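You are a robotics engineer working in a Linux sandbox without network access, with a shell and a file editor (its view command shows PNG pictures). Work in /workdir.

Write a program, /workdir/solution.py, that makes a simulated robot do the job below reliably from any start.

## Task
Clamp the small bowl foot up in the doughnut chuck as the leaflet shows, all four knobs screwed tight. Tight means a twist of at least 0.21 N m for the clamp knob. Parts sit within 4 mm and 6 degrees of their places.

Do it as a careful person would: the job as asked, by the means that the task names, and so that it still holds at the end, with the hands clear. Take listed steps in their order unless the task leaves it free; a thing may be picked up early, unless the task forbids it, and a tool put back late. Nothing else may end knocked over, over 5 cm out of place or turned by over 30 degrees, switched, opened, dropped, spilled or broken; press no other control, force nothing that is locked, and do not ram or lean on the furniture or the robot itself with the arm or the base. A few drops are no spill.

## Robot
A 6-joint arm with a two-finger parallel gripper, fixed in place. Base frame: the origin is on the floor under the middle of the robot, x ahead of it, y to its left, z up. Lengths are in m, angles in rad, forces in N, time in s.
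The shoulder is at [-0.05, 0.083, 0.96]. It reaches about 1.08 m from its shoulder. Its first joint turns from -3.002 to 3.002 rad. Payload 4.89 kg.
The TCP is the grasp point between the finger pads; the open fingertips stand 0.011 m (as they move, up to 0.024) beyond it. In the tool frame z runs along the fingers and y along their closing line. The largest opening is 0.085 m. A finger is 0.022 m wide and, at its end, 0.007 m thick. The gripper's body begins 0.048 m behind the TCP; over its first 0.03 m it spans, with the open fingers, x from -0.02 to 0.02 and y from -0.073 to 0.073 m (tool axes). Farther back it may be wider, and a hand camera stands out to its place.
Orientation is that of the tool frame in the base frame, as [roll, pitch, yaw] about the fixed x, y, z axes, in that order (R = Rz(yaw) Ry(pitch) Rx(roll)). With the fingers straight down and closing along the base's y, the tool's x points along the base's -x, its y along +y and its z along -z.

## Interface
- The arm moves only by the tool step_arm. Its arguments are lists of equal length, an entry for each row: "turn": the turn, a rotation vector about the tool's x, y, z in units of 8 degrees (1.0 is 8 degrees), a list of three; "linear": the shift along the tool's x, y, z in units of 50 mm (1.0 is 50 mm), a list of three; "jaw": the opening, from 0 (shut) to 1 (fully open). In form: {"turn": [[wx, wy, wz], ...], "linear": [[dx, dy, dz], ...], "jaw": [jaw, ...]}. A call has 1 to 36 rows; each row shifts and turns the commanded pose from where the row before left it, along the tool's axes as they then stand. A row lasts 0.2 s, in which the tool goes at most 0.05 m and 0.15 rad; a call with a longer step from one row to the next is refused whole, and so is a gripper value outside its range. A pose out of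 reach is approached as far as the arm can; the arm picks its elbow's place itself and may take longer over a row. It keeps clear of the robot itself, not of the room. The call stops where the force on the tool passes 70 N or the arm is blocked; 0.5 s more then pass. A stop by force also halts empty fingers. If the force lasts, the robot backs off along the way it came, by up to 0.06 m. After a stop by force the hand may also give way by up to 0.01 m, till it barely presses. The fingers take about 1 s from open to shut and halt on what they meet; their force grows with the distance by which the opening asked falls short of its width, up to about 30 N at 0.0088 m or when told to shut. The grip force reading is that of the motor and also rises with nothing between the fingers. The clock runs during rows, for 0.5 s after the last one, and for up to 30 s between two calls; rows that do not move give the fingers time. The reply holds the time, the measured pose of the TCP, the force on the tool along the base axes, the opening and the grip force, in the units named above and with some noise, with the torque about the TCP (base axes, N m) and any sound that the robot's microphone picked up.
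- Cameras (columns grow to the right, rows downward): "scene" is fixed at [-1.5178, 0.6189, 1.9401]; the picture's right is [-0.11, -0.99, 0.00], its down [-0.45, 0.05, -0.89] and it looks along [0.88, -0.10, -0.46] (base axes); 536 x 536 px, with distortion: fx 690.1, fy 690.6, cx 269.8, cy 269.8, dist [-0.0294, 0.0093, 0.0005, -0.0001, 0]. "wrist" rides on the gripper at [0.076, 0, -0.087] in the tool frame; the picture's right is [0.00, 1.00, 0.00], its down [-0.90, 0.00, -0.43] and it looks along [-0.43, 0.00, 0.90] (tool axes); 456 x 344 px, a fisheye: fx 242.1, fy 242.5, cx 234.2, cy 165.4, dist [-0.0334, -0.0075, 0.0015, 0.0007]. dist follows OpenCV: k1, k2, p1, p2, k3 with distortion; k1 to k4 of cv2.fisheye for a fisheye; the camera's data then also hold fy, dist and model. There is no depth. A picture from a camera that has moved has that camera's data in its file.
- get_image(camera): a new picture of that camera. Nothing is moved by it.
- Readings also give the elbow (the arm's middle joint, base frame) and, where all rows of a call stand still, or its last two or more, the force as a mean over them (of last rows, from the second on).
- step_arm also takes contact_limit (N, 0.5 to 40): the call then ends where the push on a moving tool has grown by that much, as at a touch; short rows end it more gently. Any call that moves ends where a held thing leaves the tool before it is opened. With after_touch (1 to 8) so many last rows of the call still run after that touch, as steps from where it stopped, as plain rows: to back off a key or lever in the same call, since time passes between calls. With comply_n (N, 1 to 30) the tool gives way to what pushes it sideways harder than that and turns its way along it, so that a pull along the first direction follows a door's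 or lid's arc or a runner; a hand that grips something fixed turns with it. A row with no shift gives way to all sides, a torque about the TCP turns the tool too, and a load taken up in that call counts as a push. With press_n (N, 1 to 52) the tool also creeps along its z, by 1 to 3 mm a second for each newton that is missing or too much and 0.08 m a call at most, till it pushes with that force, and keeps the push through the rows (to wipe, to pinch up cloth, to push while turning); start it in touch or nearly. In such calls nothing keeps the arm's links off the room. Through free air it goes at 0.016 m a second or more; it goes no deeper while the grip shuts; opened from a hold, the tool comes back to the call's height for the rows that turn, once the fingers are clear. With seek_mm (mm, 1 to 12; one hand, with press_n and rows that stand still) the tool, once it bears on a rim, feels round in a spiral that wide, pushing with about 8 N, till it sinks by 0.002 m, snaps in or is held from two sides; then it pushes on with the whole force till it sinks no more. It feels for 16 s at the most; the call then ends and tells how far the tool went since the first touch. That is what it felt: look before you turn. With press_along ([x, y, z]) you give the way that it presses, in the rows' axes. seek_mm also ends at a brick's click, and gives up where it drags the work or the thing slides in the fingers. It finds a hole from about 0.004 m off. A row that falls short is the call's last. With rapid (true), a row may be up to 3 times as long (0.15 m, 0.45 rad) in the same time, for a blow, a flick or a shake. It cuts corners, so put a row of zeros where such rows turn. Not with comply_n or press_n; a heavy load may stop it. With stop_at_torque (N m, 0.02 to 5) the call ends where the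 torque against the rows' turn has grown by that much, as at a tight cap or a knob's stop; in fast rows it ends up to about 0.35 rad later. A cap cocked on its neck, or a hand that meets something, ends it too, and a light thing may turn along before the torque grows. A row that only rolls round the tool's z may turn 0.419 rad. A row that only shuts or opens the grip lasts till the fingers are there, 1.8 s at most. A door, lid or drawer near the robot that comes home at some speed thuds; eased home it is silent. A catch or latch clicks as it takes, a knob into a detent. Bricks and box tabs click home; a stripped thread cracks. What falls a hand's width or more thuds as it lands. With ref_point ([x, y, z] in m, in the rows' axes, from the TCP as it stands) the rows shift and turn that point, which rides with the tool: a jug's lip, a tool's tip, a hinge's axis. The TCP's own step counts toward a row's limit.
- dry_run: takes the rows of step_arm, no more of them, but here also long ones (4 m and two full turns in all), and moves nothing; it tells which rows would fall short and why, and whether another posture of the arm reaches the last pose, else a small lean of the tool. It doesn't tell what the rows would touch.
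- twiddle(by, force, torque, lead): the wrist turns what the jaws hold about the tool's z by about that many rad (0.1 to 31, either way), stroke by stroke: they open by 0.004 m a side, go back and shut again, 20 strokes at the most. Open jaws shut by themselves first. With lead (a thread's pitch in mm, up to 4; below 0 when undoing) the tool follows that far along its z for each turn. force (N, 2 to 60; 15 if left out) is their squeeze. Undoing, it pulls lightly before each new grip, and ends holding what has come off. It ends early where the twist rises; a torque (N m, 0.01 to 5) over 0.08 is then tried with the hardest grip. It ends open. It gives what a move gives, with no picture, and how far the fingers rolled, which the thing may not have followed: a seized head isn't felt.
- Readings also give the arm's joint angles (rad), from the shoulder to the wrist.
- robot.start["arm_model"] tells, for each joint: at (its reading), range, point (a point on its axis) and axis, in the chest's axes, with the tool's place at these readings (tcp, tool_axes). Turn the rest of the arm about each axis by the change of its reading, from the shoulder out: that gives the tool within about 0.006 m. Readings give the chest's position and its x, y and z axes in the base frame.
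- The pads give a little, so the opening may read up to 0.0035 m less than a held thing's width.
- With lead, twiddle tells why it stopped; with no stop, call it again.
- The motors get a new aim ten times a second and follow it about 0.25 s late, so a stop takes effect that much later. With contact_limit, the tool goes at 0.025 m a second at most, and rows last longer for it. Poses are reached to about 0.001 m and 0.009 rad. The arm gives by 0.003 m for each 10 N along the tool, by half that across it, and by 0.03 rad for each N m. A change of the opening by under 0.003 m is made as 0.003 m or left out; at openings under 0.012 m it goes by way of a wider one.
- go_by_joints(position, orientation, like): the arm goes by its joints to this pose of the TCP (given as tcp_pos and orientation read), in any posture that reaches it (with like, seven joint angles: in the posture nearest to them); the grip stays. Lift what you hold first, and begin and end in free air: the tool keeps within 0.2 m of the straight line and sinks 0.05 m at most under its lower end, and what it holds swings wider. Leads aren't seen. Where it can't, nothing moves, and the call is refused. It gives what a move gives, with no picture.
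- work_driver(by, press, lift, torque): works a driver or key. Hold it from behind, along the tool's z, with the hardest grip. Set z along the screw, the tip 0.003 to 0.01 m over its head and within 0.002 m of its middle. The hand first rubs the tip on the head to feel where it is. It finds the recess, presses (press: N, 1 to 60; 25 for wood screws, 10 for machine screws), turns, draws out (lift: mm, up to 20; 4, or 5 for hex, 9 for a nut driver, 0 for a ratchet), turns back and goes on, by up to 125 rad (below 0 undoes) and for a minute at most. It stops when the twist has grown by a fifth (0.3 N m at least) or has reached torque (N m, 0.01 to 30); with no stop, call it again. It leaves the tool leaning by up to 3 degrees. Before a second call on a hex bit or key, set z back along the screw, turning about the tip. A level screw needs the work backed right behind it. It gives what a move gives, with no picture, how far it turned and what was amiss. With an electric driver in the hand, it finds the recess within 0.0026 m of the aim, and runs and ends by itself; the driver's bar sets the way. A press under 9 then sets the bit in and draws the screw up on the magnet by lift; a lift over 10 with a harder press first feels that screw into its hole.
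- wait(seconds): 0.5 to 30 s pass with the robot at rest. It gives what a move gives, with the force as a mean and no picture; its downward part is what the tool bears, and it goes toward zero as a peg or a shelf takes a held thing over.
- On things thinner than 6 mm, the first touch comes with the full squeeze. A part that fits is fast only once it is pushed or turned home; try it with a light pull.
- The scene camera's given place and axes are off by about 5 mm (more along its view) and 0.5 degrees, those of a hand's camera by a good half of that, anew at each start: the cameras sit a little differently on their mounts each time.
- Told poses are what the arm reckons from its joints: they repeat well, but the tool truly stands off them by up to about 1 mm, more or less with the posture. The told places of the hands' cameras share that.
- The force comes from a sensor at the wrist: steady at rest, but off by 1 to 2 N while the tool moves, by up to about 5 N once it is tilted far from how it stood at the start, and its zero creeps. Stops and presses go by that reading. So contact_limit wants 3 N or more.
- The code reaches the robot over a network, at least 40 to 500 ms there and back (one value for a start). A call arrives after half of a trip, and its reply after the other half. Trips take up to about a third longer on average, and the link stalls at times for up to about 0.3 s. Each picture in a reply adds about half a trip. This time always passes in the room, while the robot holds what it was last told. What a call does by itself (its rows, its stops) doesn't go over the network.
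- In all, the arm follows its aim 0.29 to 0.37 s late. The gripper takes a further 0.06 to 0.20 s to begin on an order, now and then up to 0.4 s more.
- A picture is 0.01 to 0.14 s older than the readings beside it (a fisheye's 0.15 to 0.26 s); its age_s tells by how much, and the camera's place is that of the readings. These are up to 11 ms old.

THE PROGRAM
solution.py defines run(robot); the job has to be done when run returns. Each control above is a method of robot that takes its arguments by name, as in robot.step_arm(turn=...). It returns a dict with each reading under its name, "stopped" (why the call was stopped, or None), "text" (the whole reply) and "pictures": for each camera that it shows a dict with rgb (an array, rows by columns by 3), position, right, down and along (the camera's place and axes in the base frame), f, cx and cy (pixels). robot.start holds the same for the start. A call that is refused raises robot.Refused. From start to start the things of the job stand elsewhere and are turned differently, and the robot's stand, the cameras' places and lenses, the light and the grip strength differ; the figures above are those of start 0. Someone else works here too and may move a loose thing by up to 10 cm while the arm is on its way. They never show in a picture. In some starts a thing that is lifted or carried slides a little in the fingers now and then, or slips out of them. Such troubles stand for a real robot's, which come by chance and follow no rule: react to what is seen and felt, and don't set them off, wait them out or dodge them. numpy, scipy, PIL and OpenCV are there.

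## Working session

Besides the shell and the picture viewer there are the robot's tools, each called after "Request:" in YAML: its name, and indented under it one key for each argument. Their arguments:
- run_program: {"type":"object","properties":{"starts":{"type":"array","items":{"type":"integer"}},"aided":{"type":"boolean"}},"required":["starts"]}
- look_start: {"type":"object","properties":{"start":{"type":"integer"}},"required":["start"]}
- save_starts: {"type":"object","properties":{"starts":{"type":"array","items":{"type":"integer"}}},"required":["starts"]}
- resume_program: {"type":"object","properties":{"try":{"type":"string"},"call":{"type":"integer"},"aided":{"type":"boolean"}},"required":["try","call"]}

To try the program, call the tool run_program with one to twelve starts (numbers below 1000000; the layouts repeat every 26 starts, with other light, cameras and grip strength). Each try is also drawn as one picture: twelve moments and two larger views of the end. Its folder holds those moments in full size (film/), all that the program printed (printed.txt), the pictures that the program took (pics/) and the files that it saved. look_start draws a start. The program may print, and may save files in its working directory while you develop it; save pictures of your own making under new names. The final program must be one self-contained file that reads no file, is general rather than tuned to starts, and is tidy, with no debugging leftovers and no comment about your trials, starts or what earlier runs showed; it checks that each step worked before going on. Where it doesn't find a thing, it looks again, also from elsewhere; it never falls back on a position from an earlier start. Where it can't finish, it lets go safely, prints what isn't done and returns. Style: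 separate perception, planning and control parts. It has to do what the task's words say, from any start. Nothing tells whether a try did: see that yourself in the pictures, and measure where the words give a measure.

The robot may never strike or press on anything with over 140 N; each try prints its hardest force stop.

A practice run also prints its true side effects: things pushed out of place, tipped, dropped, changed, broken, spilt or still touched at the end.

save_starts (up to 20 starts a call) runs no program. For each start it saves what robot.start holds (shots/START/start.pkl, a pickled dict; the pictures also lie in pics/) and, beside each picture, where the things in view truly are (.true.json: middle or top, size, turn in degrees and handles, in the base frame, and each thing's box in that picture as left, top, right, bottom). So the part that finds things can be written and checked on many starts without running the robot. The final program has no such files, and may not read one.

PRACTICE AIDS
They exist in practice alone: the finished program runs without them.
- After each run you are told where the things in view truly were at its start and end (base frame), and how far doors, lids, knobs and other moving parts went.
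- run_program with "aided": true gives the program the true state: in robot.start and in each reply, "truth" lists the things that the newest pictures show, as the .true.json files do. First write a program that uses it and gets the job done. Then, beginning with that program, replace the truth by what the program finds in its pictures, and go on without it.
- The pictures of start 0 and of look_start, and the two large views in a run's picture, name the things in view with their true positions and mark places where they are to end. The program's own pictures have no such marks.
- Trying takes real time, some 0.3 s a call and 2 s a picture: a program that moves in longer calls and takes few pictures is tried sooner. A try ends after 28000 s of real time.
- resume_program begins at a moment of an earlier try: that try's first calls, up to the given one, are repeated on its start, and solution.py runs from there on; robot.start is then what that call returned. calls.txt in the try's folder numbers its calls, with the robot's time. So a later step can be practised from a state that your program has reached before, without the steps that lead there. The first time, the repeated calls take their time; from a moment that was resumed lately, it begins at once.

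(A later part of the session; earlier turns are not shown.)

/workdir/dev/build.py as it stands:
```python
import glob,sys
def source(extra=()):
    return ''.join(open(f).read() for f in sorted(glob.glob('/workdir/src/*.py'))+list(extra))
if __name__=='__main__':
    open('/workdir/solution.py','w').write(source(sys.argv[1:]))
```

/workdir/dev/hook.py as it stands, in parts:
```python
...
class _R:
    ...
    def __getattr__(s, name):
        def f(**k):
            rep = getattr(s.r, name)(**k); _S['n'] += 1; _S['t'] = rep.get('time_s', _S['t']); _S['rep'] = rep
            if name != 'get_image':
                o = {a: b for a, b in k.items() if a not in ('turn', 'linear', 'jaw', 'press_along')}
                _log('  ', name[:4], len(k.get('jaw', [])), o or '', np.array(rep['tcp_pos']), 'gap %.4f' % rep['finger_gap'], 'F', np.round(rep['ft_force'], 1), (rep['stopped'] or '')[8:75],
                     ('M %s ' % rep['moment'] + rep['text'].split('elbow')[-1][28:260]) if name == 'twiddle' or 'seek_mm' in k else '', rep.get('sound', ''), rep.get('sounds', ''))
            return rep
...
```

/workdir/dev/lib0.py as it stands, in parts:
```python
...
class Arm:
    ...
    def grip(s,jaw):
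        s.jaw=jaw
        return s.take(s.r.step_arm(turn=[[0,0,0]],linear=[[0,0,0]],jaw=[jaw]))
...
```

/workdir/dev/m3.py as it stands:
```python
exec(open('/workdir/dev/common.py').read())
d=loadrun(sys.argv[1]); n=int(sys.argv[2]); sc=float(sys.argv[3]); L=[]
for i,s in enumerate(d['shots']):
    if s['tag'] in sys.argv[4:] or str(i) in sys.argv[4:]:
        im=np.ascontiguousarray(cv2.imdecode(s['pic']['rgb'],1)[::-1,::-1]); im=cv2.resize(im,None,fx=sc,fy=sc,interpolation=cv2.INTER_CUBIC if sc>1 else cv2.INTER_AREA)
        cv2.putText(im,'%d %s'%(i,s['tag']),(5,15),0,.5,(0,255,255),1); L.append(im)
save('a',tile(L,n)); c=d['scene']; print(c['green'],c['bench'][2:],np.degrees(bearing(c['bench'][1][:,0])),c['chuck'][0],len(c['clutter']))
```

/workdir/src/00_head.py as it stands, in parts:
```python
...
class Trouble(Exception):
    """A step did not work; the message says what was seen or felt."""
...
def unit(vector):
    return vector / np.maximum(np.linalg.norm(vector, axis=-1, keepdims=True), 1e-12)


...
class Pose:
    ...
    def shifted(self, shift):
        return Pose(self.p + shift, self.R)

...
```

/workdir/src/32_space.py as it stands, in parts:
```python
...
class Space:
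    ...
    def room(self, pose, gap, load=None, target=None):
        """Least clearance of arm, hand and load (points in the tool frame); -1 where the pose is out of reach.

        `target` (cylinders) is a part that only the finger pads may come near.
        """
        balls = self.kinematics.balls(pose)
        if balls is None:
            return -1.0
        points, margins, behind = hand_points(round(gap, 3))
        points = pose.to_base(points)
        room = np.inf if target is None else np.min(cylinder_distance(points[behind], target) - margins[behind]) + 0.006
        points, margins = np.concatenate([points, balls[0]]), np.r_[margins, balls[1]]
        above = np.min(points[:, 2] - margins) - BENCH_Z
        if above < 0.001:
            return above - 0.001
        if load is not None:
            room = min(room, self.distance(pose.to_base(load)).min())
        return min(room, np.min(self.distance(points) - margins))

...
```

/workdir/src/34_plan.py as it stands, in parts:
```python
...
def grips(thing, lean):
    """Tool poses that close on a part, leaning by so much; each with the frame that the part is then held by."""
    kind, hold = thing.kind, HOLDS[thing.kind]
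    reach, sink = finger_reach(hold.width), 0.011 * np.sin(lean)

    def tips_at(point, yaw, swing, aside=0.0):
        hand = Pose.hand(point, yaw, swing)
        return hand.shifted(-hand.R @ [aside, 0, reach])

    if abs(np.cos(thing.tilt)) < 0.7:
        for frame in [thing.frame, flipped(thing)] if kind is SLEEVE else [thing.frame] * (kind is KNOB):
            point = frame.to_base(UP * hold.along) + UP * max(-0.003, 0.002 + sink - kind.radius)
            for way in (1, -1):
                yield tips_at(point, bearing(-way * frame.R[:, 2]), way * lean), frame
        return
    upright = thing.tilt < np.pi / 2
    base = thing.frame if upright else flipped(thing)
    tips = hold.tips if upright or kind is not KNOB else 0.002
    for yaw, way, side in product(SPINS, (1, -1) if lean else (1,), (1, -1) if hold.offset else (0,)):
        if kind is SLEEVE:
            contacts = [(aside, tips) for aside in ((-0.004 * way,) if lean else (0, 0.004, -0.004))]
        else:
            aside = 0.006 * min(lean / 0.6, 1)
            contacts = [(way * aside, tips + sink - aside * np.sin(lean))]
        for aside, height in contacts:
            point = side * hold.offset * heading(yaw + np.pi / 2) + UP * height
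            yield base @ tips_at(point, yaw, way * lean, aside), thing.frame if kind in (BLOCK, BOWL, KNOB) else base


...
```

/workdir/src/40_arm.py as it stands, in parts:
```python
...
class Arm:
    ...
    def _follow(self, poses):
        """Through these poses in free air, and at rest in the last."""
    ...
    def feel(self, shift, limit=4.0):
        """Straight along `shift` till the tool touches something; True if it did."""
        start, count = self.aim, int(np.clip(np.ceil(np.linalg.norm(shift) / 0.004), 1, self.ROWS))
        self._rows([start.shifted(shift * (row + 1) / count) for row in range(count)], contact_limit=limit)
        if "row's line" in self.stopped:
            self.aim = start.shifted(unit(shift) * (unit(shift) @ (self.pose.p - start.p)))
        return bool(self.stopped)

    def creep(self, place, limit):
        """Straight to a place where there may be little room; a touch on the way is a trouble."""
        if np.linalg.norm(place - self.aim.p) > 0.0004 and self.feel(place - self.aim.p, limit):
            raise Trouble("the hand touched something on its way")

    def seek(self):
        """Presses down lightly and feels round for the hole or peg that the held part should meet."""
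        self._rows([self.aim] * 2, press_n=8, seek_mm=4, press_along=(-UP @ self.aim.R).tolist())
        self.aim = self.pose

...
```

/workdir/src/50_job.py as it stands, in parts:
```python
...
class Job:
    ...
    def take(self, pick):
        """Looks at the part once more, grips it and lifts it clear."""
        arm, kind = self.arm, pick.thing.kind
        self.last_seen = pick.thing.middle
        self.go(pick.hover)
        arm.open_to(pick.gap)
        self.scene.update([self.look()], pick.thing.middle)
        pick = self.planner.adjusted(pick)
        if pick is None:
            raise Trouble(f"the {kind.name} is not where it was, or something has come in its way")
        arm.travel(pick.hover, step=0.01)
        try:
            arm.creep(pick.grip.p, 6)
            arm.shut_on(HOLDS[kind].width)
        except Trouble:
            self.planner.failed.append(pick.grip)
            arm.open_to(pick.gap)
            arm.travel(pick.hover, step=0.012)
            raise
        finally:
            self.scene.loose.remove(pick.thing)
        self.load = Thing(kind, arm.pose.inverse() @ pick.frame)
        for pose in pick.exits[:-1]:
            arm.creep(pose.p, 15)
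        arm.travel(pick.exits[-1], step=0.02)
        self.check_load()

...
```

```bash
cd /workdir && grep -E "TAKE|HELD|SEATED|PRINT|LOWER|ADJ|seek|search" runs/022_start53/log.txt | cut -c1-190 | head -70
```

```text
 16   40.8 LOOK 7 search
 16   40.8 TAKE clamp knob [-0.14  -0.02   0.009] tilt 0 lean 0 yaw -0 seats False cost -0.0100
 19   48.2 ADJ [0.6 0.6 0. ] fit-true [-0.4  2.   0. ] tilt 0 yaw -151.0
 25   60.5 HELD clamp knob moved [-0.   0.9 -0.3] hits 28 share 0.65 tilt 0.0 yaw 0.0 fit-true [0.  1.8 0.4] tilt 0 yaw -151.0
 27   67.4 LOWER True 2.2 mm
 29   71.5 TAKE centring block [ 0.042 -0.185  0.02 ] tilt 0 lean 0 yaw -0 seats True cost -0.0100
 31   75.0 ADJ [0.5 0.6 0. ] fit-true [-0.3  2.2  0. ] tilt 0 yaw -128.0
 37   87.2 HELD centring block moved [-0.   0.1  0.1] hits 31 share 0.86 tilt 0.0 yaw -0.0 fit-true [ 0.   2.3 -0.2] tilt 0 yaw -128.0
 39   91.8 HELD centring block moved [ 1.7  0.2 -0.4] hits 19 share 0.53 tilt 0.1 yaw 0.0 fit-true [-1.5  0.8  0.2] tilt 0 yaw -128.0
 42  101.2 LOWER True 0.1 mm
 44  108.9 TAKE rim pad [0.157 0.483 0.004] tilt 0 lean 12 yaw -0 seats False cost -0.0060
 47  116.4 ADJ [-0.7  0.2  0. ] fit-true [-1.2  1.   0. ] tilt 0 yaw -160.0
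 52  129.6 PRINT Trying again: the fingers shut to 0 mm instead of 19 mm.
 55  137.2 LOOK 14 search
 55  137.2 TAKE rim pad [0.156 0.485 0.004] tilt 0 lean 12 yaw -30 seats False cost -0.0049
 58  145.3 ADJ [-0.3  0.2  0. ] fit-true [-1.1  0.4  0. ] tilt 0 yaw -158.0
 63  158.3 PRINT Trying again: the fingers shut to 0 mm instead of 19 mm.
 66  164.8 LOOK 16 search
 66  164.8 TAKE rim pad [0.163 0.547 0.004] tilt 0 lean 24 yaw -0 seats False cost -0.0002
 69  173.9 ADJ [-0.  -0.3  0. ] fit-true [-1.1  0.3  0. ] tilt 0 yaw -161.0
 75  186.2 HELD rim pad moved [-0.5  1.9  0.6] hits 79 share 0.55 tilt 0.1 yaw -0.0 fit-true [-0.9  1.  -0.2] tilt 0 yaw -161.0
 77  192.7 LOWER True -0.0 mm
 79  196.8 TAKE rim pad [0.09  0.405 0.004] tilt 0 lean 0 yaw -0 seats True cost -0.0100
 82  202.2 ADJ [0.7 0.1 0. ] fit-true [-0.2  1.4  0. ] tilt 0 yaw -145.0
 88  214.6 HELD rim pad moved [-1.3 -0.4  0.1] hits 70 share 0.74 tilt 0.0 yaw 0.1 fit-true [-0.   1.5 -0.1] tilt 0 yaw -144.0
 90  220.8 HELD rim pad moved [-0.  -0.1  0.1] hits 72 share 0.76 tilt 0.0 yaw 0.1 fit-true [-0.3  1.5 -0.2] tilt 0 yaw -145.0
 92  228.3 LOWER True 13.3 mm
 96  236.4 SEATED rim pad off [ 0.2  0.4 -0.8] hits 71 share 0.97 tilt 0.4 yaw 0.0 fit-true [ 0.1  0.6 -0.8] tilt 0 yaw -145.0
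 96  236.4 TAKE bowl [-0.084 -0.145  0.03 ] tilt 0 lean 0 yaw -0 seats True cost -0.0100
 99  242.1 ADJ [-0.7 -0.7  0. ] fit-true [-0.8  1.1  0. ] tilt 0 yaw -45.0
105  254.3 HELD bowl moved [-0.   0.5 -1. ] hits 57 share 0.95 tilt 0.0 yaw -0.0 fit-true [-0.8  1.3  1.3] tilt 0 yaw -45.0
107  258.8 HELD bowl moved [-0.   0.2  0.8] hits 45 share 0.75 tilt 0.0 yaw -0.0 fit-true [-0.4  0.8  0.1] tilt 0 yaw -45.0
110  267.9 LOWER True -0.2 mm
113  274.9 SEATED bowl off [ 0.3 -0.5  0.6] hits 84 share 0.93 tilt 0.0 yaw 0.0 fit-true [-0.9  0.7  0.6] tilt 0 yaw -45.0
113  274.9 TAKE cork collar [-0.039  0.442  0.004] tilt 0 lean 0 yaw -0 seats True cost -0.0100
116  283.3 ADJ [-0.  -0.7  0. ] fit-true [-0.8  0.7  0. ] tilt 0 yaw -176.0
122  295.8 HELD cork collar moved [-0.8  1.  -0.4] hits 55 share 0.83 tilt 0.0 yaw -0.0 fit-true [-0.8  1.1  0.9] tilt 0 yaw -175.0
124  302.9 HELD cork collar moved [-0.   0.1  0. ] hits 51 share 0.77 tilt 0.1 yaw 0.0 fit-true [-0.6  1.3  0.3] tilt 0 yaw -175.0
126  307.9 LOWER True 10.1 mm
130  313.2 SEATED cork collar off [-4.2 -3.2  2.4] hits 24 share 0.23 tilt 10.4 yaw -0.5 fit-true [-5.4 -2.   2.4] tilt 0 yaw -175.0
130  313.2 TAKE stop sleeve [-0.17  -0.241  0.031] tilt 0 lean 0 yaw -0 seats True cost -0.0100
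133  320.8 ADJ [-0.1  0.1  0. ] fit-true [-0.6  1.5  0. ] tilt 0 yaw 24.0
139  333.0 HELD stop sleeve moved [-0.   0.7 -0.6] hits 22 share 0.61 tilt 0.0 yaw 0.0 fit-true [-0.9  2.2 -0.1] tilt 1 yaw 24.0
141  337.2 HELD stop sleeve moved [-0.   0.  -0.3] hits 22 share 0.61 tilt 0.1 yaw 14.9 fit-true [-0.7  1.2  0.4] tilt 1 yaw 39.0
143  345.3 LOWER True 0.6 mm
145  353.0 TAKE stop sleeve [ 0.061 -0.267  0.031] tilt 0 lean 0 yaw -45 seats True cost -0.0081
147  360.2 ADJ [-0.3  0.2  0. ] fit-true [-0.1  1.4  0. ] tilt 0 yaw -138.0
153  372.5 HELD stop sleeve moved [-0.   0.7 -0.5] hits 27 share 0.82 tilt 0.0 yaw 0.0 fit-true [-0.1  2.5 -0.2] tilt 1 yaw -138.0
155  377.4 HELD stop sleeve moved [-0.  -0.2 -0.2] hits 21 share 0.62 tilt 0.1 yaw 29.9 fit-true [-1.2  1.5  0.1] tilt 1 yaw -108.0
157  385.4 LOWER True 1.0 mm
159  393.0 TAKE stop sleeve [-0.015 -0.288  0.031] tilt 0 lean 12 yaw -15 seats True cost -0.0054
161  398.1 ADJ [-0.4 -0.   0. ] fit-true [-0.2  1.7  0. ] tilt 0 yaw -8.0
167  410.3 HELD stop sleeve moved [-0.2  0.5 -0.8] hits 21 share 0.62 tilt 0.0 yaw -0.0 fit-true [-0.3  2.   1. ] tilt 0 yaw -8.0
169  415.1 HELD stop sleeve moved [-0.  -0.7 -0.2] hits 13 share 0.34 tilt 0.1 yaw 45.0 fit-true [-1.1  1.   1.1] tilt 0 yaw 37.0
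172  420.1 LOWER False 83.0 mm
173  428.8    step 2 {'press_n': 8, 'seek_mm': 4} [0.6534 0.5179 0.8619] gap 0.0188 F [-0.8 -0.9  0.4]  M [0.08, -0.13, -0.02] nts allow a turn about the tool's z of: [3.84, -2.269]
174  430.1 LOWER True 0.9 mm
176  437.8 TAKE stop sleeve [-0.022 -0.344  0.031] tilt 0 lean 24 yaw -60 seats True cost 0.0019
178  444.0 ADJ [0. 0. 0.] fit-true [-0.3  1.7  0. ] tilt 0 yaw -111.0
184  456.2 HELD stop sleeve moved [-0.1  3.2 -0.3] hits 19 share 0.53 tilt 0.1 yaw 0.0 fit-true [-0.7  1.8 -0.1] tilt 0 yaw -112.0
186  460.9 HELD stop sleeve moved [ 0.2 -0.3  0.4] hits 19 share 0.53 tilt 0.1 yaw 14.9 fit-true [-0.6  1.3 -0.1] tilt 0 yaw -97.0
190  471.8 LOWER True 0.1 mm
192  479.2 TAKE clamp ring [0.037 0.224 0.006] tilt 0 lean 0 yaw -1 seats True cost -0.0100
195  486.8 ADJ [-0.4 -0.   0. ] fit-true [-0.6  0.7  0. ] tilt 0 yaw -45.0
199  497.2 PRINT Trying again: the part left the fingers.
202  503.0 LOOK 44 search
202  503.0 TAKE clamp ring [0.039 0.226 0.006] tilt 0 lean 0 yaw 0 seats True cost -0.0100
205  508.4 ADJ [-0.4  0.2  0. ] fit-true [-0.6  1.4  0. ] tilt 0 yaw -44.0
211  520.7 HELD clamp ring moved [-0.9  0.8 -0.3] hits 90 share 0.65 tilt 0.1 yaw 1.4 fit-true [-0.9  1.   0.4] tilt 0 yaw -44.0
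213  525.9 HELD clamp ring moved [ 0.1  0.1 -0.4] hits 100 share 0.72 tilt 0.2 yaw -0.0 fit-true [-0.6  1.8  0.7] tilt 0 yaw -45.0
```

```bash
cd /workdir && export OMP_NUM_THREADS=1 OPENBLAS_NUM_THREADS=1; awk '$1>=44 && $1<=79' runs/022_start53/log.txt | cut -c1-200; python3 dev/m3.py 022_start53 3 1.0 13 14 15 16 17 18; python3 dev/build.py dev/hook.py
```

```text
 44  108.9    step 25 {'contact_limit': 10} [0.6565 0.4487 0.9498] gap 0.0440 F [-0.5 -0.4 -0.4]    
 44  108.9 TAKE rim pad [0.157 0.483 0.004] tilt 0 lean 12 yaw -0 seats False cost -0.0060
 45  114.6    step 22  [0.449  0.8459 0.8397] gap 0.0440 F [ 0.2 -1.   0.5]    
 46  116.4    step 3  [0.449  0.8458 0.8397] gap 0.0308 F [ 0.2 -1.   0.4]    
 47  116.4 LOOK 13 take
 47  116.4 ADJ [-0.7  0.2  0. ] fit-true [-1.2  1.   0. ] tilt 0 yaw -160.0
 48  118.5    step 3  [0.4492 0.8455 0.8386] gap 0.0308 F [ 0.  -1.   0.4]    
 49  122.9    step 18 {'contact_limit': 6} [0.4595 0.8562 0.7701] gap 0.0308 F [ 0.2 -0.5  0.1]    
 50  125.2    step 3  [0.4595 0.8561 0.7726] gap 0.0000 F [ 0.8 -0.5  1. ] in row 3: the held thing left the tool; the commanded pose is now t   
 51  127.2    step 3  [0.4595 0.8561 0.7726] gap 0.0308 F [ 0.7 -1.2  0. ]    
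 52  129.6    step 8  [0.4492 0.8459 0.838 ] gap 0.0308 F [ 0.2 -1.2 -0.9]    
 52  129.6 PRINT Trying again: the fingers shut to 0 mm instead of 19 mm.
 53  135.0    step 22  [0.4119 0.7856 1.0002] gap 0.0308 F [-0.2 -0.7  0.8]    
 54  137.2    step 3  [0.4119 0.7856 1.0002] gap 0.0851 F [-0.2 -0.6  0.6]    
 55  137.2 LOOK 14 search
 55  137.2 TAKE rim pad [0.156 0.485 0.004] tilt 0 lean 12 yaw -30 seats False cost -0.0049
 56  142.9    step 16  [0.4166 0.8389 0.8386] gap 0.0851 F [-0.6 -0.8 -0.4]    
 57  145.3    step 3  [0.4166 0.8389 0.8386] gap 0.0308 F [-0.8 -0.6 -0.3]    
 58  145.3 LOOK 15 take
 58  145.3 ADJ [-0.3  0.2  0. ] fit-true [-1.1  0.4  0. ] tilt 0 yaw -158.0
 59  147.4    step 3  [0.4166 0.8389 0.8385] gap 0.0308 F [-0.5 -0.6 -0.3]    
 60  151.8    step 18 {'contact_limit': 6} [0.4306 0.843  0.7702] gap 0.0308 F [ 1.1 -0.6  0.2]    
 61  153.8    step 3  [0.4305 0.8429 0.77  ] gap 0.0000 F [ 0.9 -0.6  0. ]    
 62  155.9    step 3  [0.4305 0.8429 0.7701] gap 0.0308 F [ 0.8 -0.7  0.3]    
 63  158.3    step 8  [0.4167 0.8397 0.838 ] gap 0.0308 F [ 0.5 -0.6 -0.5]    
 63  158.3 PRINT Trying again: the fingers shut to 0 mm instead of 19 mm.
 64  162.6    step 16  [0.4122 0.7856 0.9999] gap 0.0308 F [ 0.3 -0.8  0.2]    
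 65  164.8    step 3  [0.4122 0.7856 1.    ] gap 0.0851 F [ 0.3 -0.8  0.2]    
 66  164.8 LOOK 16 search
 66  164.8 TAKE rim pad [0.163 0.547 0.004] tilt 0 lean 24 yaw -0 seats False cost -0.0002
 67  171.6    step 22  [0.3953 0.8832 0.8342] gap 0.0851 F [ 1.1 -1.5  0.4]    
 68  173.9    step 3  [0.3953 0.8832 0.8343] gap 0.0311 F [ 0.8 -1.5  0.4]    
 69  173.9 LOOK 17 take
 69  173.9 ADJ [-0.  -0.3  0. ] fit-true [-1.1  0.3  0. ] tilt 0 yaw -161.0
 70  176.0    step 3  [0.3953 0.8832 0.8343] gap 0.0311 F [ 0.6 -1.2  0.3]    
 71  180.4    step 18 {'contact_limit': 6} [0.4162 0.9035 0.7697] gap 0.0311 F [ 0.2 -1.3  1.1]    
 72  182.2    step 3  [0.4161 0.9034 0.77  ] gap 0.0193 F [ 0.3 -1.3  0.9]    
 73  184.3    step 6 {'contact_limit': 15} [0.4162 0.9035 0.7904] gap 0.0193 F [ 0.7 -0.4 -1.1]    
 74  186.2    step 5  [0.4161 0.9033 0.8402] gap 0.0193 F [ 0.2 -1.1 -0.2]    
 75  186.2 LOOK 18 check_load
 75  186.2 HELD rim pad moved [-0.5  1.9  0.6] hits 79 share 0.55 tilt 0.1 yaw -0.0 fit-true [-0.9  1.  -0.2] tilt 0 yaw -161.0
 76  189.9    step 11  [0.478  0.7608 0.8   ] gap 0.0193 F [ 0.6 -0.9 -0.5]    
 77  192.7    step 9 {'contact_limit': 4} [0.4783 0.7613 0.7703] gap 0.0193 F [ 0.  -1.4  0.8] in row 9: the force on the tool changed by as much as was asked; th   
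 77  192.7 LOWER True -0.0 mm
 78  194.3    step 3  [0.478  0.7603 0.7703] gap 0.0255 F [ 0.6 -1.7 -0.2]    
 79  196.8    step 8 {'contact_limit': 10} [0.4782 0.7604 0.8002] gap 0.0255 F [ 0.5 -0.8 -0.4]    
 79  196.8 TAKE rim pad [0.09  0.405 0.004] tilt 0 lean 0 yaw -0 seats True cost -0.0100
[-0.0083 -0.2288  4.7721] (array([-0.2  , -0.395]), array([0.27, 1.  ]), [(np.float64(0.13999999999999999), np.float64(-0.16999999999999996), np.float64(0.26)), (np.float64(0.15000000000000013), np.float64(0.645), np.float64(0.965))]) 45.48995663073138 [0.6558 0.4482 0.796 ] 8
```

View /workdir/view/a.png

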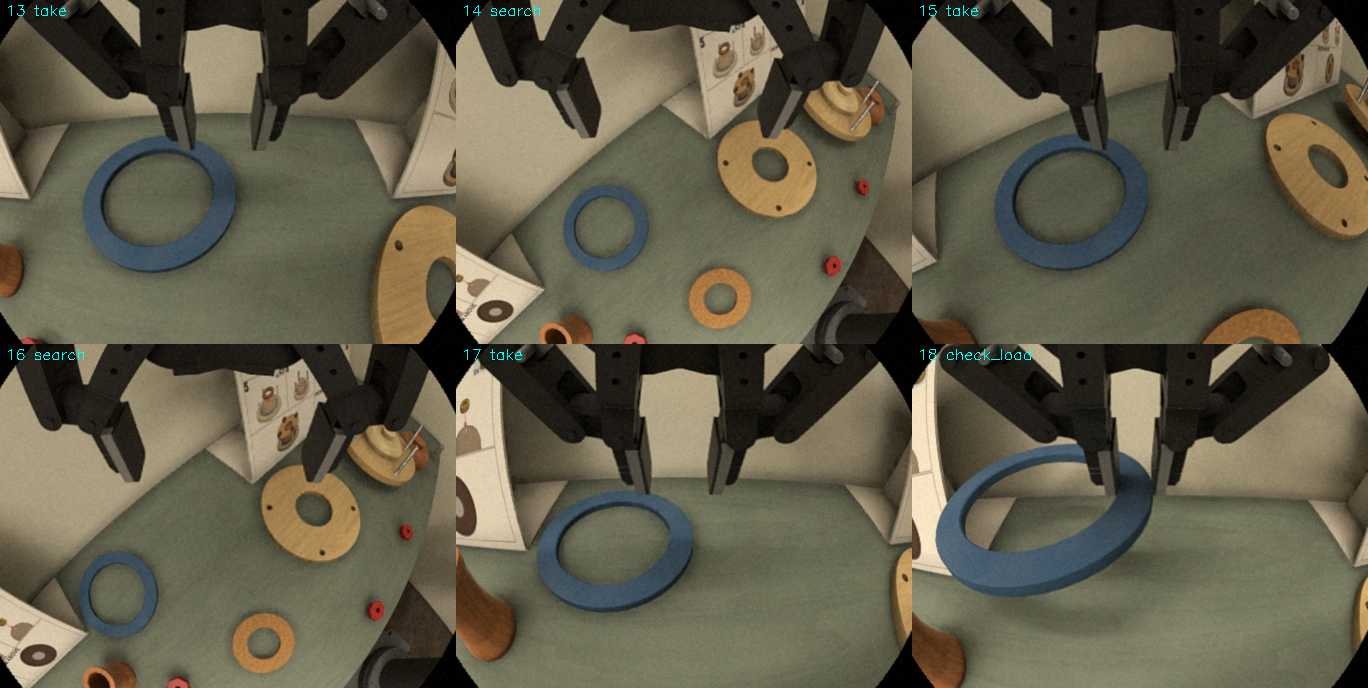

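```bash
cd /workdir && python3 - <<'E'
import re
p='src/34_plan.py'; s=open(p).read()
s=s.replace("""            aside = 0.006 * min(lean / 0.6, 1)
            contacts = [(way * aside, tips + sink - aside * np.sin(lean))]
""","""            aside, lowest = 0.006 * min(lean / 0.6, 1), max(tips - sink, 0.0012) if hold.offset else tips
            contacts = [(way * aside, lowest + sink - aside * np.sin(lean))]
""")
s=s.replace("""        if above < 0.001:
            return above - 0.001""","XXX")
open(p,'w').write(s)
p='src/32_space.py'; s=open(p).read()
s=s.replace("""        if above < 0.001:
            return above - 0.001
""","""        if above < 0.0005:
            return above - 0.003
""")
open(p,'w').write(s)
p='src/40_arm.py'; s=open(p).read()
s=s.replace('''    def seek(self):''','''    def reach_for(self, place):
        """Like `creep`, but the fingertips may brush what the part stands on at the very end."""
        way = place - self.aim.p
        if self.feel(way, 6):
            if np.linalg.norm(place - self.pose.p) > 0.003:
                raise Trouble("the hand touched something on its way")
            self._follow([self.aim.shifted(-0.001 * unit(way))])

    def seek(self):''')
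open(p,'w').write(s)
p='src/50_job.py'; s=open(p).read()
s=s.replace("arm.creep(pick.grip.p, 6)","arm.reach_for(pick.grip.p)")
open(p,'w').write(s)
p='dev/hook.py'; s=open(p).read()
s=s.replace("rep['text'].split('elbow')[-1][28:260])","' '.join(rep['text'].split('elbow')[-1][28:260].split()))")
open(p,'w').write(s)
E
grep -n XXX src/*.py; grep -A3 "twid" runs/022_start53/log.txt | head -20 | cut -c1-420; python3 dev/build.py dev/hook.py
```

```text
236  636.1    twid 0 {'by': 20, 'force': 15, 'torque': 0.32, 'lead': 1.25} [0.6554 0.5259 0.9043] gap 0.0476 F [ 0.3 -0.3 -0.8]  M [0.02, 0.01, -0.01] hest position: [-0.0001, -0.0001, 0.9599]
chest axes: [[1.0, 0.0, 0.0], [0.0, 1.0, 0.0], [0.0, 0.0, 1.0]]
fingers rolled: 18.5
strokes: 7  
--
239  703.0    twid 0 {'by': 20, 'force': 15, 'torque': 0.32, 'lead': 1.25} [0.6552 0.5256 0.9003] gap 0.0476 F [ 0.4 -0.3  0.5]  M [0.03, 0.03, 0.0] hest position: [-0.0001, -0.0001, 0.9599]
chest axes: [[1.0, 0.0, 0.0], [0.0, 1.0, 0.0], [0.0, 0.0, 1.0]]
fingers rolled: 15.708
strokes: 6  
--
241  741.8    twid 0 {'by': 20, 'force': 15, 'torque': 0.32, 'lead': 1.25} [0.6553 0.5261 0.898 ] gap 0.0476 F [ 0.5 -0.4 -0.2] t at the wrist rose to the torque asked for M [0.04, 0.05, 0.0] hest position: [-0.0001, -0.0001, 0.9599]
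chest axes: [[1.0, 0.0, 0.0], [0.0, 1.0, 0.0], [0.0, 0.0, 1.0]]
fingers rolled: 4.433
strokes: 4
--
258  839.4    twid 0 {'by': 20, 'force': 15, 'torque': 0.32, 'lead': 1.25} [0.5767 0.4471 0.9031] gap 0.0473 F [ 0.  -0.7 -0.2]  M [0.09, -0.03, 0.01] st position: [-0.0001, -0.0001, 0.9599]
chest axes: [[1.0, 0.0, 0.0], [0.0, 1.0, 0.0], [0.0, 0.0, 1.0]]
fingers rolled: 18.675
strokes: 7  
--
```

Request:
run_program:
  starts: [56,57,58,59,60,61,62,63]
  aided: true

```text
start 56: the program ran to its end; ended at 1368 s after 293 calls; force stops 0; side effects: none; picture: runs/023_start56/film.png
truly, at the start (base frame, m): centring block middle [0.875, 0.386, 0.76], turned -39.0 degrees; rim pad middle [0.425, 0.838, 0.744], turned 129.0 degrees; small tenoned bowl middle [0.776, 0.289, 0.77], turned -62.0 degrees; cork collar middle [0.308, 0.685, 0.744], turned -157.0 degrees; clamp ring middle [0.584, 0.636, 0.746], turned -46.0 degrees; stop sleeve middle [1.002, 0.398, 0.771], turned -24.0 degrees; stop sleeve middle [0.663, 0.267, 0.771], turned 54.0 degrees; stop sleeve middle [0.629, 0.497, 0.771], turned -5.0 degrees; stop sleeve middle [0.904, 0.254, 0.771], turned -135.0 degrees; clamp knob middle [0.536, 0.501, 0.749], turned -134.0 degrees; clamp knob middle [0.605, 0.414, 0.749], turned 26.0 degrees; clamp knob middle [0.429, 0.606, 0.749], turned -19.0 degrees; clamp knob middle [0.478, 0.72, 0.749], turned 125.0 degrees
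truly, at the end (base frame, m): rim pad middle [0.727, 0.447, 0.8], turned 129.0 degrees; small tenoned bowl middle [0.727, 0.447, 0.834], turned -62.0 degrees; cork collar middle [0.727, 0.448, 0.854], turned -157.0 degrees; clamp ring middle [0.728, 0.446, 0.864], turned -45.0 degrees; stop sleeve middle [0.727, 0.527, 0.827], turned -129.0 degrees; stop sleeve middle [0.727, 0.368, 0.827], turned 69.0 degrees; stop sleeve middle [0.648, 0.447, 0.827], turned 56.0 degrees; clamp knob middle [0.648, 0.447, 0.88], turned 151.0 degrees; clamp knob middle [0.727, 0.368, 0.88], turned -38.0 degrees; clamp knob middle [0.727, 0.526, 0.88], turned -103.0 degrees; clamp knob middle [0.806, 0.447, 0.88], turned 35.0 degrees; doughnut chuck leaflet middle [0.835, 0.625, 0.887], turned -45.0 degrees
[228] Trying again: the fingers shut to 0 mm instead of 32 mm.
[293] Done: the bowl is clamped and all four knobs are tight.
calls 293 pics 58 cpu 32

start 57: the program ran to its end; ended at 542 s after 219 calls; force stops 0; side effects: chuck sleeve is still touched; picture: runs/023_start57/film.png
truly, at the start (base frame, m): centring block middle [0.881, 0.229, 0.76], turned 118.0 degrees; rim pad middle [0.44, 0.748, 0.744], turned -158.0 degrees; small tenoned bowl middle [0.713, 0.163, 0.77], turned -152.0 degrees; cork collar middle [0.286, 0.634, 0.744], turned -152.0 degrees; clamp ring middle [0.533, 0.534, 0.746], turned -44.0 degrees; stop sleeve middle [0.8, 0.066, 0.771], turned -168.0 degrees; stop sleeve middle [0.844, 0.315, 0.771], turned -35.0 degrees; stop sleeve middle [1.056, 0.304, 0.771], turned -158.0 degrees; stop sleeve middle [0.829, 0.019, 0.771], turned -86.0 degrees; clamp knob middle [0.354, 0.545, 0.749], turned 151.0 degrees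; clamp knob middle [0.547, 0.354, 0.749], turned 47.0 degrees; clamp knob middle [0.429, 0.395, 0.749], turned 167.0 degrees; clamp knob middle [0.395, 0.486, 0.749], turned -27.0 degrees
truly, at the end (base frame, m): rim pad middle [0.692, 0.34, 0.8], turned -157.0 degrees; small tenoned bowl middle [0.693, 0.341, 0.834], turned -152.0 degrees; cork collar middle [0.693, 0.34, 0.854], turned -151.0 degrees; clamp ring middle [0.533, 0.534, 0.746], turned -44.0 degrees; stop sleeve middle [0.692, 0.261, 0.827], turned -154.0 degrees; stop sleeve middle [0.691, 0.42, 0.827], turned -5.0 degrees; stop sleeve middle [0.829, 0.183, 0.776], turned -139.0 degrees; stop sleeve middle [0.613, 0.34, 0.827], turned 4.0 degrees; clamp knob middle [0.354, 0.545, 0.749], turned 151.0 degrees; clamp knob middle [0.532, 0.372, 0.749], turned 62.0 degrees; clamp knob middle [0.429, 0.395, 0.749], turned 167.0 degrees; clamp knob middle [0.395, 0.486, 0.749], turned -27.0 degrees; doughnut chuck leaflet middle [0.801, 0.522, 0.887], turned -46.0 degrees
[206] Trying again: the stop sleeve does not go onto its seat.
[211] Trying elsewhere: the stop sleeve did not come down on the bench.
[215] Trying elsewhere: the stop sleeve did not come down on the bench.
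[219] Trying elsewhere: the stop sleeve did not come down on the bench.
[219] Stopped: no place to put the stop sleeve down. Not done: stop sleeve, clamp ring, clamp knob.
calls 219 pics 51 cpu 36

start 58: the program ran to its end; ended at 1396 s after 296 calls; force stops 0; side effects: none; picture: runs/023_start58/film.png
truly, at the start (base frame, m): centring block middle [0.802, 0.089, 0.76], turned 135.0 degrees; rim pad middle [0.316, 0.746, 0.744], turned 159.0 degrees; small tenoned bowl middle [0.707, 0.205, 0.77], turned -100.0 degrees; cork collar middle [0.225, 0.596, 0.744], turned 46.0 degrees; clamp ring middle [0.486, 0.525, 0.746], turned -45.0 degrees; stop sleeve middle [0.852, 0.167, 0.771], turned -72.0 degrees; stop sleeve middle [0.519, 0.242, 0.771], turned -109.0 degrees; stop sleeve middle [0.838, 0.246, 0.771], turned -92.0 degrees; stop sleeve middle [0.929, 0.161, 0.771], turned 154.0 degrees; clamp knob middle [0.373, 0.374, 0.749], turned 113.0 degrees; clamp knob middle [0.473, 0.276, 0.749], turned 51.0 degrees; clamp knob middle [0.5, 0.338, 0.749], turned -127.0 degrees; clamp knob middle [0.346, 0.434, 0.749], turned 46.0 degrees
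truly, at the end (base frame, m): rim pad middle [0.62, 0.341, 0.8], turned 159.0 degrees; small tenoned bowl middle [0.622, 0.341, 0.834], turned -100.0 degrees; cork collar middle [0.621, 0.342, 0.854], turned 45.0 degrees; clamp ring middle [0.622, 0.341, 0.864], turned -45.0 degrees; stop sleeve middle [0.621, 0.419, 0.827], turned -78.0 degrees; stop sleeve middle [0.542, 0.34, 0.827], turned -107.0 degrees; stop sleeve middle [0.621, 0.261, 0.827], turned -116.0 degrees; clamp knob middle [0.7, 0.341, 0.88], turned 75.0 degrees; clamp knob middle [0.621, 0.262, 0.88], turned 26.0 degrees; clamp knob middle [0.621, 0.42, 0.88], turned -167.0 degrees; clamp knob middle [0.542, 0.341, 0.88], turned -36.0 degrees; doughnut chuck leaflet middle [0.729, 0.519, 0.887], turned -45.0 degrees
[231] Trying again: the fingers shut to 0 mm instead of 32 mm.
[296] Done: the bowl is clamped and all four knobs are tight.
calls 296 pics 60 cpu 36

start 59: the program ran to its end; ended at 1488 s after 308 calls; force stops 0; side effects: none; picture: runs/023_start59/film.png
truly, at the start (base frame, m): centring block middle [0.646, 0.321, 0.76], turned 163.0 degrees; rim pad middle [0.327, 0.699, 0.744], turned 134.0 degrees; small tenoned bowl middle [0.527, 0.205, 0.77], turned 111.0 degrees; cork collar middle [0.236, 0.85, 0.744], turned -141.0 degrees; clamp ring middle [0.416, 0.513, 0.746], turned -36.0 degrees; stop sleeve middle [0.841, 0.264, 0.771], turned 54.0 degrees; stop sleeve middle [0.651, 0.168, 0.771], turned -46.0 degrees; stop sleeve middle [0.847, 0.443, 0.771], turned -151.0 degrees; stop sleeve middle [0.719, 0.116, 0.771], turned 46.0 degrees; clamp knob middle [0.257, 0.613, 0.749], turned 173.0 degrees; clamp knob middle [0.046, 0.708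, 0.749], turned -29.0 degrees; clamp knob middle [0.277, 0.451, 0.749], turned -45.0 degrees; clamp knob middle [0.463, 0.318, 0.749], turned 53.0 degrees; doughnut chuck leaflet middle [0.613, 0.628, 0.887], turned -46.0 degrees
truly, at the end (base frame, m): rim pad middle [0.55, 0.412, 0.8], turned 133.0 degrees; small tenoned bowl middle [0.551, 0.412, 0.834], turned 111.0 degrees; cork collar middle [0.55, 0.413, 0.854], turned -152.0 degrees; clamp ring middle [0.551, 0.411, 0.864], turned -45.0 degrees; stop sleeve middle [0.55, 0.333, 0.827], turned 129.0 degrees; stop sleeve middle [0.55, 0.49, 0.827], turned -133.0 degrees; stop sleeve middle [0.471, 0.411, 0.827], turned 61.0 degrees; clamp knob middle [0.629, 0.412, 0.88], turned 146.0 degrees; clamp knob middle [0.55, 0.491, 0.88], turned -114.0 degrees; clamp knob middle [0.471, 0.412, 0.88], turned -128.0 degrees; clamp knob middle [0.55, 0.333, 0.88], turned -24.0 degrees; doughnut chuck leaflet middle [0.613, 0.628, 0.887], turned -46.0 degrees
[90] Trying again: the part left the fingers.
[118] Trying again: the part left the fingers.
[203] Trying again: the clamp knob is not where it was, or something has come in its way.
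[308] Done: the bowl is clamped and all four knobs are tight.
calls 308 pics 64 cpu 36

start 60: the program ran to its end; ended at 1255 s after 266 calls; force stops 0; side effects: none; picture: runs/023_start60/film.png
truly, at the start (base frame, m): centring block middle [0.939, 0.382, 0.76], turned 21.0 degrees; rim pad middle [0.463, 0.813, 0.744], turned 76.0 degrees; small tenoned bowl middle [0.719, 0.302, 0.77], turned -11.0 degrees; cork collar middle [0.296, 0.726, 0.744], turned -2.0 degrees; clamp ring middle [0.566, 0.588, 0.746], turned -44.0 degrees; stop sleeve middle [0.909, 0.274, 0.771], turned -113.0 degrees; stop sleeve middle [0.596, 0.42, 0.771], turned -45.0 degrees; stop sleeve middle [0.814, 0.214, 0.771], turned -95.0 degrees; stop sleeve middle [0.841, 0.152, 0.771], turned 117.0 degrees; clamp knob middle [0.601, 0.351, 0.749], turned 45.0 degrees; clamp knob middle [0.536, 0.433, 0.749], turned 124.0 degrees; clamp knob middle [0.467, 0.494, 0.749], turned 69.0 degrees; clamp knob middle [0.394, 0.644, 0.749], turned 166.0 degrees
truly, at the end (base frame, m): rim pad middle [0.692, 0.483, 0.8], turned 75.0 degrees; small tenoned bowl middle [0.693, 0.482, 0.834], turned -11.0 degrees; cork collar middle [0.693, 0.483, 0.854], turned -3.0 degrees; clamp ring middle [0.692, 0.482, 0.864], turned -45.0 degrees; stop sleeve middle [0.613, 0.482, 0.827], turned -83.0 degrees; stop sleeve middle [0.692, 0.403, 0.827], turned -15.0 degrees; stop sleeve middle [0.692, 0.561, 0.827], turned -65.0 degrees; clamp knob middle [0.692, 0.403, 0.88], turned -37.0 degrees; clamp knob middle [0.692, 0.561, 0.88], turned 73.0 degrees; clamp knob middle [0.771, 0.482, 0.88], turned 52.0 degrees; clamp knob middle [0.613, 0.482, 0.88], turned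 79.0 degrees; doughnut chuck leaflet middle [0.799, 0.661, 0.887], turned -45.0 degrees
[266] Done: the bowl is clamped and all four knobs are tight.
calls 266 pics 54 cpu 31

start 61: the program ran to its end; ended at 680 s after 253 calls; force stops 0; side effects: none; picture: runs/023_start61/film.png
truly, at the start (base frame, m): centring block middle [0.459, -0.881, 0.76], turned 168.0 degrees; rim pad middle [0.925, -0.335, 0.744], turned -41.0 degrees; small tenoned bowl middle [0.352, -0.634, 0.77], turned -143.0 degrees; cork collar middle [0.79, -0.161, 0.744], turned -27.0 degrees; clamp ring middle [0.663, -0.466, 0.746], turned -124.0 degrees; stop sleeve middle [0.31, -0.763, 0.771], turned 78.0 degrees; stop sleeve middle [0.57, -0.681, 0.771], turned -48.0 degrees; stop sleeve middle [0.202, -0.744, 0.771], turned 102.0 degrees; stop sleeve middle [0.352, -0.785, 0.771], turned -137.0 degrees; clamp knob middle [0.449, -0.746, 0.749], turned 22.0 degrees; clamp knob middle [0.687, -0.213, 0.749], turned -11.0 degrees; clamp knob middle [0.644, -0.279, 0.749], turned -17.0 degrees; clamp knob middle [0.51, -0.347, 0.749], turned -129.0 degrees
truly, at the end (base frame, m): centring block middle [0.488, -0.567, 0.826], turned 136.0 degrees; rim pad middle [0.925, -0.335, 0.744], turned -41.0 degrees; small tenoned bowl middle [0.352, -0.634, 0.77], turned -143.0 degrees; cork collar middle [0.79, -0.161, 0.744], turned -27.0 degrees; clamp ring middle [0.663, -0.466, 0.746], turned -124.0 degrees; stop sleeve middle [0.31, -0.763, 0.771], turned 78.0 degrees; stop sleeve middle [0.57, -0.681, 0.771], turned -48.0 degrees; stop sleeve middle [0.202, -0.744, 0.771], turned 102.0 degrees; stop sleeve middle [0.352, -0.785, 0.771], turned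 -137.0 degrees; clamp knob middle [0.449, -0.746, 0.749], turned 22.0 degrees; clamp knob middle [0.687, -0.213, 0.749], turned -11.0 degrees; clamp knob middle [0.644, -0.279, 0.749], turned -17.0 degrees; clamp knob middle [0.51, -0.347, 0.749], turned -129.0 degrees; doughnut chuck leaflet middle [0.696, -0.694, 0.887], turned -135.0 degrees
[19] Trying again: the centring block is not where it was, or something has come in its way.
[28] Trying again: the part left the fingers.
[57] Trying again: not found: centring block.
[85] Trying again: not found: centring block.
[113] Trying again: not found: centring block.
[141] Trying again: not found: centring block.
[169] Trying again: not found: centring block.
[197] Trying again: not found: centring block.
[225] Trying again: not found: centring block.
[253] Stopped: not found: centring block. Not done: centring block, rim pad, bowl, cork collar, stop sleeve, clamp ring, clamp knob.
calls 253 pics 123 cpu 112

start 62: the program ran to its end; ended at 27 s after 14 calls; force stops 0; side effects: none; picture: runs/023_start62/film.png
truly, at the start (base frame, m): centring block middle [0.566, -0.676, 0.76], turned -132.0 degrees; rim pad middle [1.069, -0.253, 0.744], turned 145.0 degrees; small tenoned bowl middle [0.415, -0.617, 0.77], turned -113.0 degrees; cork collar middle [0.975, -0.107, 0.744], turned -161.0 degrees; clamp ring middle [0.838, -0.335, 0.746], turned -37.0 degrees; stop sleeve middle [0.519, -0.557, 0.771], turned 38.0 degrees; stop sleeve middle [0.64, -0.622, 0.771], turned -93.0 degrees; stop sleeve middle [0.523, -0.763, 0.771], turned -68.0 degrees; stop sleeve middle [0.448, -0.743, 0.771], turned -36.0 degrees; clamp knob middle [0.496, -0.469, 0.749], turned 122.0 degrees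; clamp knob middle [0.728, -0.226, 0.749], turned -13.0 degrees; clamp knob middle [0.674, -0.372, 0.749], turned -132.0 degrees; clamp knob middle [0.886, -0.174, 0.749], turned -162.0 degrees
truly, at the end (base frame, m): centring block middle [0.566, -0.676, 0.76], turned -132.0 degrees; rim pad middle [1.069, -0.253, 0.744], turned 145.0 degrees; small tenoned bowl middle [0.415, -0.617, 0.77], turned -113.0 degrees; cork collar middle [0.975, -0.107, 0.744], turned -161.0 degrees; clamp ring middle [0.838, -0.335, 0.746], turned -37.0 degrees; stop sleeve middle [0.519, -0.557, 0.771], turned 38.0 degrees; stop sleeve middle [0.64, -0.622, 0.771], turned -93.0 degrees; stop sleeve middle [0.523, -0.763, 0.771], turned -68.0 degrees; stop sleeve middle [0.448, -0.743, 0.771], turned -36.0 degrees; clamp knob middle [0.496, -0.469, 0.749], turned 122.0 degrees; clamp knob middle [0.728, -0.226, 0.749], turned -13.0 degrees; clamp knob middle [0.674, -0.372, 0.749], turned -132.0 degrees; clamp knob middle [0.886, -0.174, 0.749], turned -162.0 degrees; mill barrel middle [1.15, -0.108, 0.775], turned -135.0 degrees; shaft guide middle [1.034, -0.02, 0.744], turned -135.0 degrees; doughnut chuck leaflet middle [0.837, -0.623, 0.887], turned -134.0 degrees
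[14] Stopped: the arm fell short of its pose. Not done: centring block, rim pad, bowl, cork collar, stop sleeve, clamp ring, clamp knob.
calls 14 pics 6 cpu 1

start 63: the program ran to its end; ended at 775 s after 279 calls; force stops 0; side effects: none; picture: runs/023_start63/film.png
truly, at the start (base frame, m): centring block middle [0.184, -0.75, 0.76], turned -137.0 degrees; rim pad middle [0.723, -0.255, 0.744], turned 9.0 degrees; small tenoned bowl middle [0.073, -0.576, 0.77], turned 4.0 degrees; cork collar middle [0.62, -0.11, 0.744], turned 155.0 degrees; clamp ring middle [0.44, -0.383, 0.746], turned -125.0 degrees; stop sleeve middle [0.156, -0.648, 0.771], turned 124.0 degrees; stop sleeve middle [0.151, -0.839, 0.771], turned 70.0 degrees; stop sleeve middle [0.111, -0.707, 0.771], turned -73.0 degrees; stop sleeve middle [-0.017, -0.652, 0.771], turned -46.0 degrees; clamp knob middle [0.195, -0.514, 0.749], turned 42.0 degrees; clamp knob middle [0.26, -0.344, 0.749], turned -100.0 degrees; clamp knob middle [0.649, -0.427, 0.749], turned -125.0 degrees; clamp knob middle [0.433, -0.173, 0.749], turned -103.0 degrees; shaft guide middle [0.68, -0.02, 0.744], turned -135.0 degrees; mill barrel middle [0.797, -0.108, 0.775], turned -135.0 degrees; mill spring middle [0.701, 0.044, 0.748], turned -135.0 degrees
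truly, at the end (base frame, m): centring block middle [0.184, -0.75, 0.76], turned -137.0 degrees; rim pad middle [0.723, -0.255, 0.744], turned 9.0 degrees; small tenoned bowl middle [0.073, -0.576, 0.77], turned 4.0 degrees; cork collar middle [0.62, -0.11, 0.744], turned 155.0 degrees; clamp ring middle [0.44, -0.383, 0.746], turned -125.0 degrees; stop sleeve middle [0.156, -0.648, 0.771], turned 124.0 degrees; stop sleeve middle [0.151, -0.839, 0.771], turned 70.0 degrees; stop sleeve middle [0.111, -0.707, 0.771], turned -73.0 degrees; stop sleeve middle [-0.017, -0.652, 0.771], turned -46.0 degrees; clamp knob middle [0.244, -0.462, 0.749], turned 44.0 degrees; clamp knob middle [0.26, -0.344, 0.749], turned -100.0 degrees; clamp knob middle [0.649, -0.427, 0.749], turned -125.0 degrees; clamp knob middle [0.433, -0.173, 0.749], turned -103.0 degrees; doughnut chuck leaflet middle [0.484, -0.623, 0.887], turned -135.0 degrees
[26] Trying again: the fingers shut to 0 mm instead of 32 mm.
[55] Trying again: not found: clamp knob.
[83] Trying again: not found: clamp knob.
[111] Trying again: not found: clamp knob.
[139] Trying again: not found: clamp knob.
[167] Trying again: not found: clamp knob.
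[195] Trying again: not found: clamp knob.
[223] Trying again: not found: clamp knob.
[251] Trying again: not found: clamp knob.
[279] Stopped: not found: clamp knob. Not done: centring block, rim pad, bowl, cork collar, stop sleeve, clamp ring, clamp knob.
calls 279 pics 136 cpu 125
```

```bash
cd /workdir && export OMP_NUM_THREADS=1 OPENBLAS_NUM_THREADS=1; awk '$1>=219 && $1<=236' runs/023_start56/log.txt | cut -c1-170; echo; awk '$1>=222 && $1<=238' runs/023_start58/log.txt | grep -v step | cut -c1-170; echo;  awk '$1>=14 && $1<=30' runs/023_start63/log.txt | cut -c1-170
```

```text
219  835.5    step 8 {'contact_limit': 10} [0.6479 0.4467 0.9298] gap 0.0476 F [ 0.2  0.  -0.1]    
220  835.5 LOOK 47 confirm
220  835.5 SEATED clamp knob off [0.4 0.5 0.1] hits 57 share 0.86 tilt 0.0 yaw -0.0 fit-true [ 1.1  1.3 -0.9] tilt 0 yaw 156.0
220  835.5 TAKE clamp knob [0.018 0.371 0.009] tilt 0 lean 0 yaw 0 seats True cost -0.0100
221  841.0    step 21  [0.4789 0.7241 0.8386] gap 0.0476 F [0.3 0.2 0.4]    
222  842.6    step 3  [0.4789 0.7241 0.8387] gap 0.0436 F [0.2 0.3 0.7]    
223  842.6 LOOK 48 take
223  842.6 ADJ [ 0.7 -2.1  0. ] fit-true [1.1 1.4 0. ] tilt 0 yaw 125.0
224  844.3    step 3  [0.48   0.7218 0.8387] gap 0.0436 F [-0.4  0.2  0.5]    
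225  848.7    step 18 {'contact_limit': 6} [0.4802 0.7221 0.768 ] gap 0.0436 F [-0.3 -0.2  0.7]    
226  850.9    step 3  [0.4802 0.7221 0.768 ] gap 0.0000 F [-0.4  0.   0.8]    
227  853.1    step 3  [0.4802 0.7221 0.768 ] gap 0.0436 F [-0.2 -0.3  0.9]    
228  855.5    step 8  [0.4799 0.7219 0.8379] gap 0.0436 F [-0.6  0.  -0.2]    
228  855.5 PRINT Trying again: the fingers shut to 0 mm instead of 32 mm.
229  858.1    step 9  [0.4748 0.7173 0.9996] gap 0.0436 F [-0.1  0.2  0.2]    
230  860.1    step 3  [0.4748 0.7173 0.9995] gap 0.0848 F [-0.3  0.2  0.3]    
231  860.1 LOOK 49 search
231  860.1 TAKE clamp knob [0.074 0.385 0.009] tilt 0 lean 0 yaw 0 seats True cost -0.0100
232  864.2    step 11  [0.5095 0.7724 0.8381] gap 0.0848 F [-0.3 -0.1  0.7]    
233  866.2    step 3  [0.5094 0.7724 0.8382] gap 0.0440 F [-0.1  0.   0.9]    
234  866.2 LOOK 50 take
234  866.2 ADJ [-0.2  0.3  0. ] fit-true [0.6 1.  0. ] tilt 0 yaw 125.0
235  868.0    step 3  [0.5096 0.7733 0.8383] gap 0.0440 F [-0.2 -0.2  0.6]    
236  872.3    step 18 {'contact_limit': 6} [0.5094 0.773  0.7678] gap 0.0440 F [-0.3  0.   0.6]    

223  865.9 LOOK 49 confirm
223  865.9 SEATED clamp knob off [0.1 0.2 1.7] hits 57 share 0.86 tilt 0.0 yaw -0.0 fit-true [ 0.  -1.   0.7] tilt 0 yaw 80.0
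223  865.9 TAKE clamp knob [-0.127  0.261  0.009] tilt 0 lean 0 yaw -0 seats True cost -0.0100
226  873.0 LOOK 50 take
226  873.0 ADJ [-0.1 -0.8  0. ] fit-true [ 0.  -0.7  0. ] tilt 0 yaw 46.0
231  886.6 PRINT Trying again: the fingers shut to 0 mm instead of 32 mm.
234  891.8 LOOK 51 search
234  891.8 TAKE clamp knob [-0.105  0.134  0.009] tilt 0 lean 0 yaw -0 seats True cost -0.0100
237  898.7 LOOK 52 take
237  898.7 ADJ [-0.3  0.8  0. ] fit-true [ 0.1 -0.7  0. ] tilt 0 yaw -82.0

 14   27.9 LOOK 6 survey
 14   27.9 SURVEY [ 0.3062 -0.515   0.796 ] [-0.0001  0.0003 -0.0009 -0.0005  0.001   0.0024] missing ['stop sleeve']
 15   38.3    step 24  [ 0.1796 -0.6005  0.9995] gap 0.0853 F [ 0.8  0.3 -0.9]    
 16   38.3 LOOK 7 search
 17   44.1    step 20  [ 0.1094 -0.6711  0.9992] gap 0.0853 F [ 0.9 -0.2 -1. ]    
 18   44.1 LOOK 8 search
 18   44.1 TAKE clamp knob [-0.079 -0.078  0.009] tilt 0 lean 24 yaw 45 seats False cost 0.0014
 19   50.7    step 22  [ 0.1614 -0.5142  0.8347] gap 0.0853 F [0.4 1.  1. ]    
 20   52.6    step 3  [ 0.1613 -0.5142  0.8347] gap 0.0435 F [0.4 1.  0.8]    
 21   52.6 LOOK 9 take
 21   52.6 ADJ [ 1.1 -0.6  0. ] fit-true [ 1.3 -0.7  0. ] tilt 0 yaw 42.0
 22   54.5    step 3  [ 0.1621 -0.5145  0.8347] gap 0.0435 F [0.8 1.1 1. ]    
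 23   58.9    step 18 {'contact_limit': 6} [ 0.1909 -0.5152  0.7702] gap 0.0435 F [1.1 0.7 1. ]    
 24   60.8    step 3  [ 0.1909 -0.5152  0.7702] gap 0.0000 F [1. 1. 1.]    
 25   63.2    step 3  [ 0.1909 -0.5152  0.7702] gap 0.0429 F [1.2 0.7 1. ]    
 26   65.6    step 8  [ 0.1625 -0.5153  0.834 ] gap 0.0429 F [1.2 0.6 0.3]    
 26   65.6 PRINT Trying again: the fingers shut to 0 mm instead of 32 mm.
 27   70.9    step 22  [ 0.1509 -0.5724  0.9998] gap 0.0429 F [ 0.1  0.6 -0.7]    
 28   72.8    step 3  [ 0.1509 -0.5725  0.9998] gap 0.0853 F [ 0.   0.4 -0.6]    
 29   72.8 LOOK 10 search
 30   77.7    step 15  [ 0.4472 -0.3876  0.9997] gap 0.0853 F [ 0.5 -0.3 -0.8]    
```

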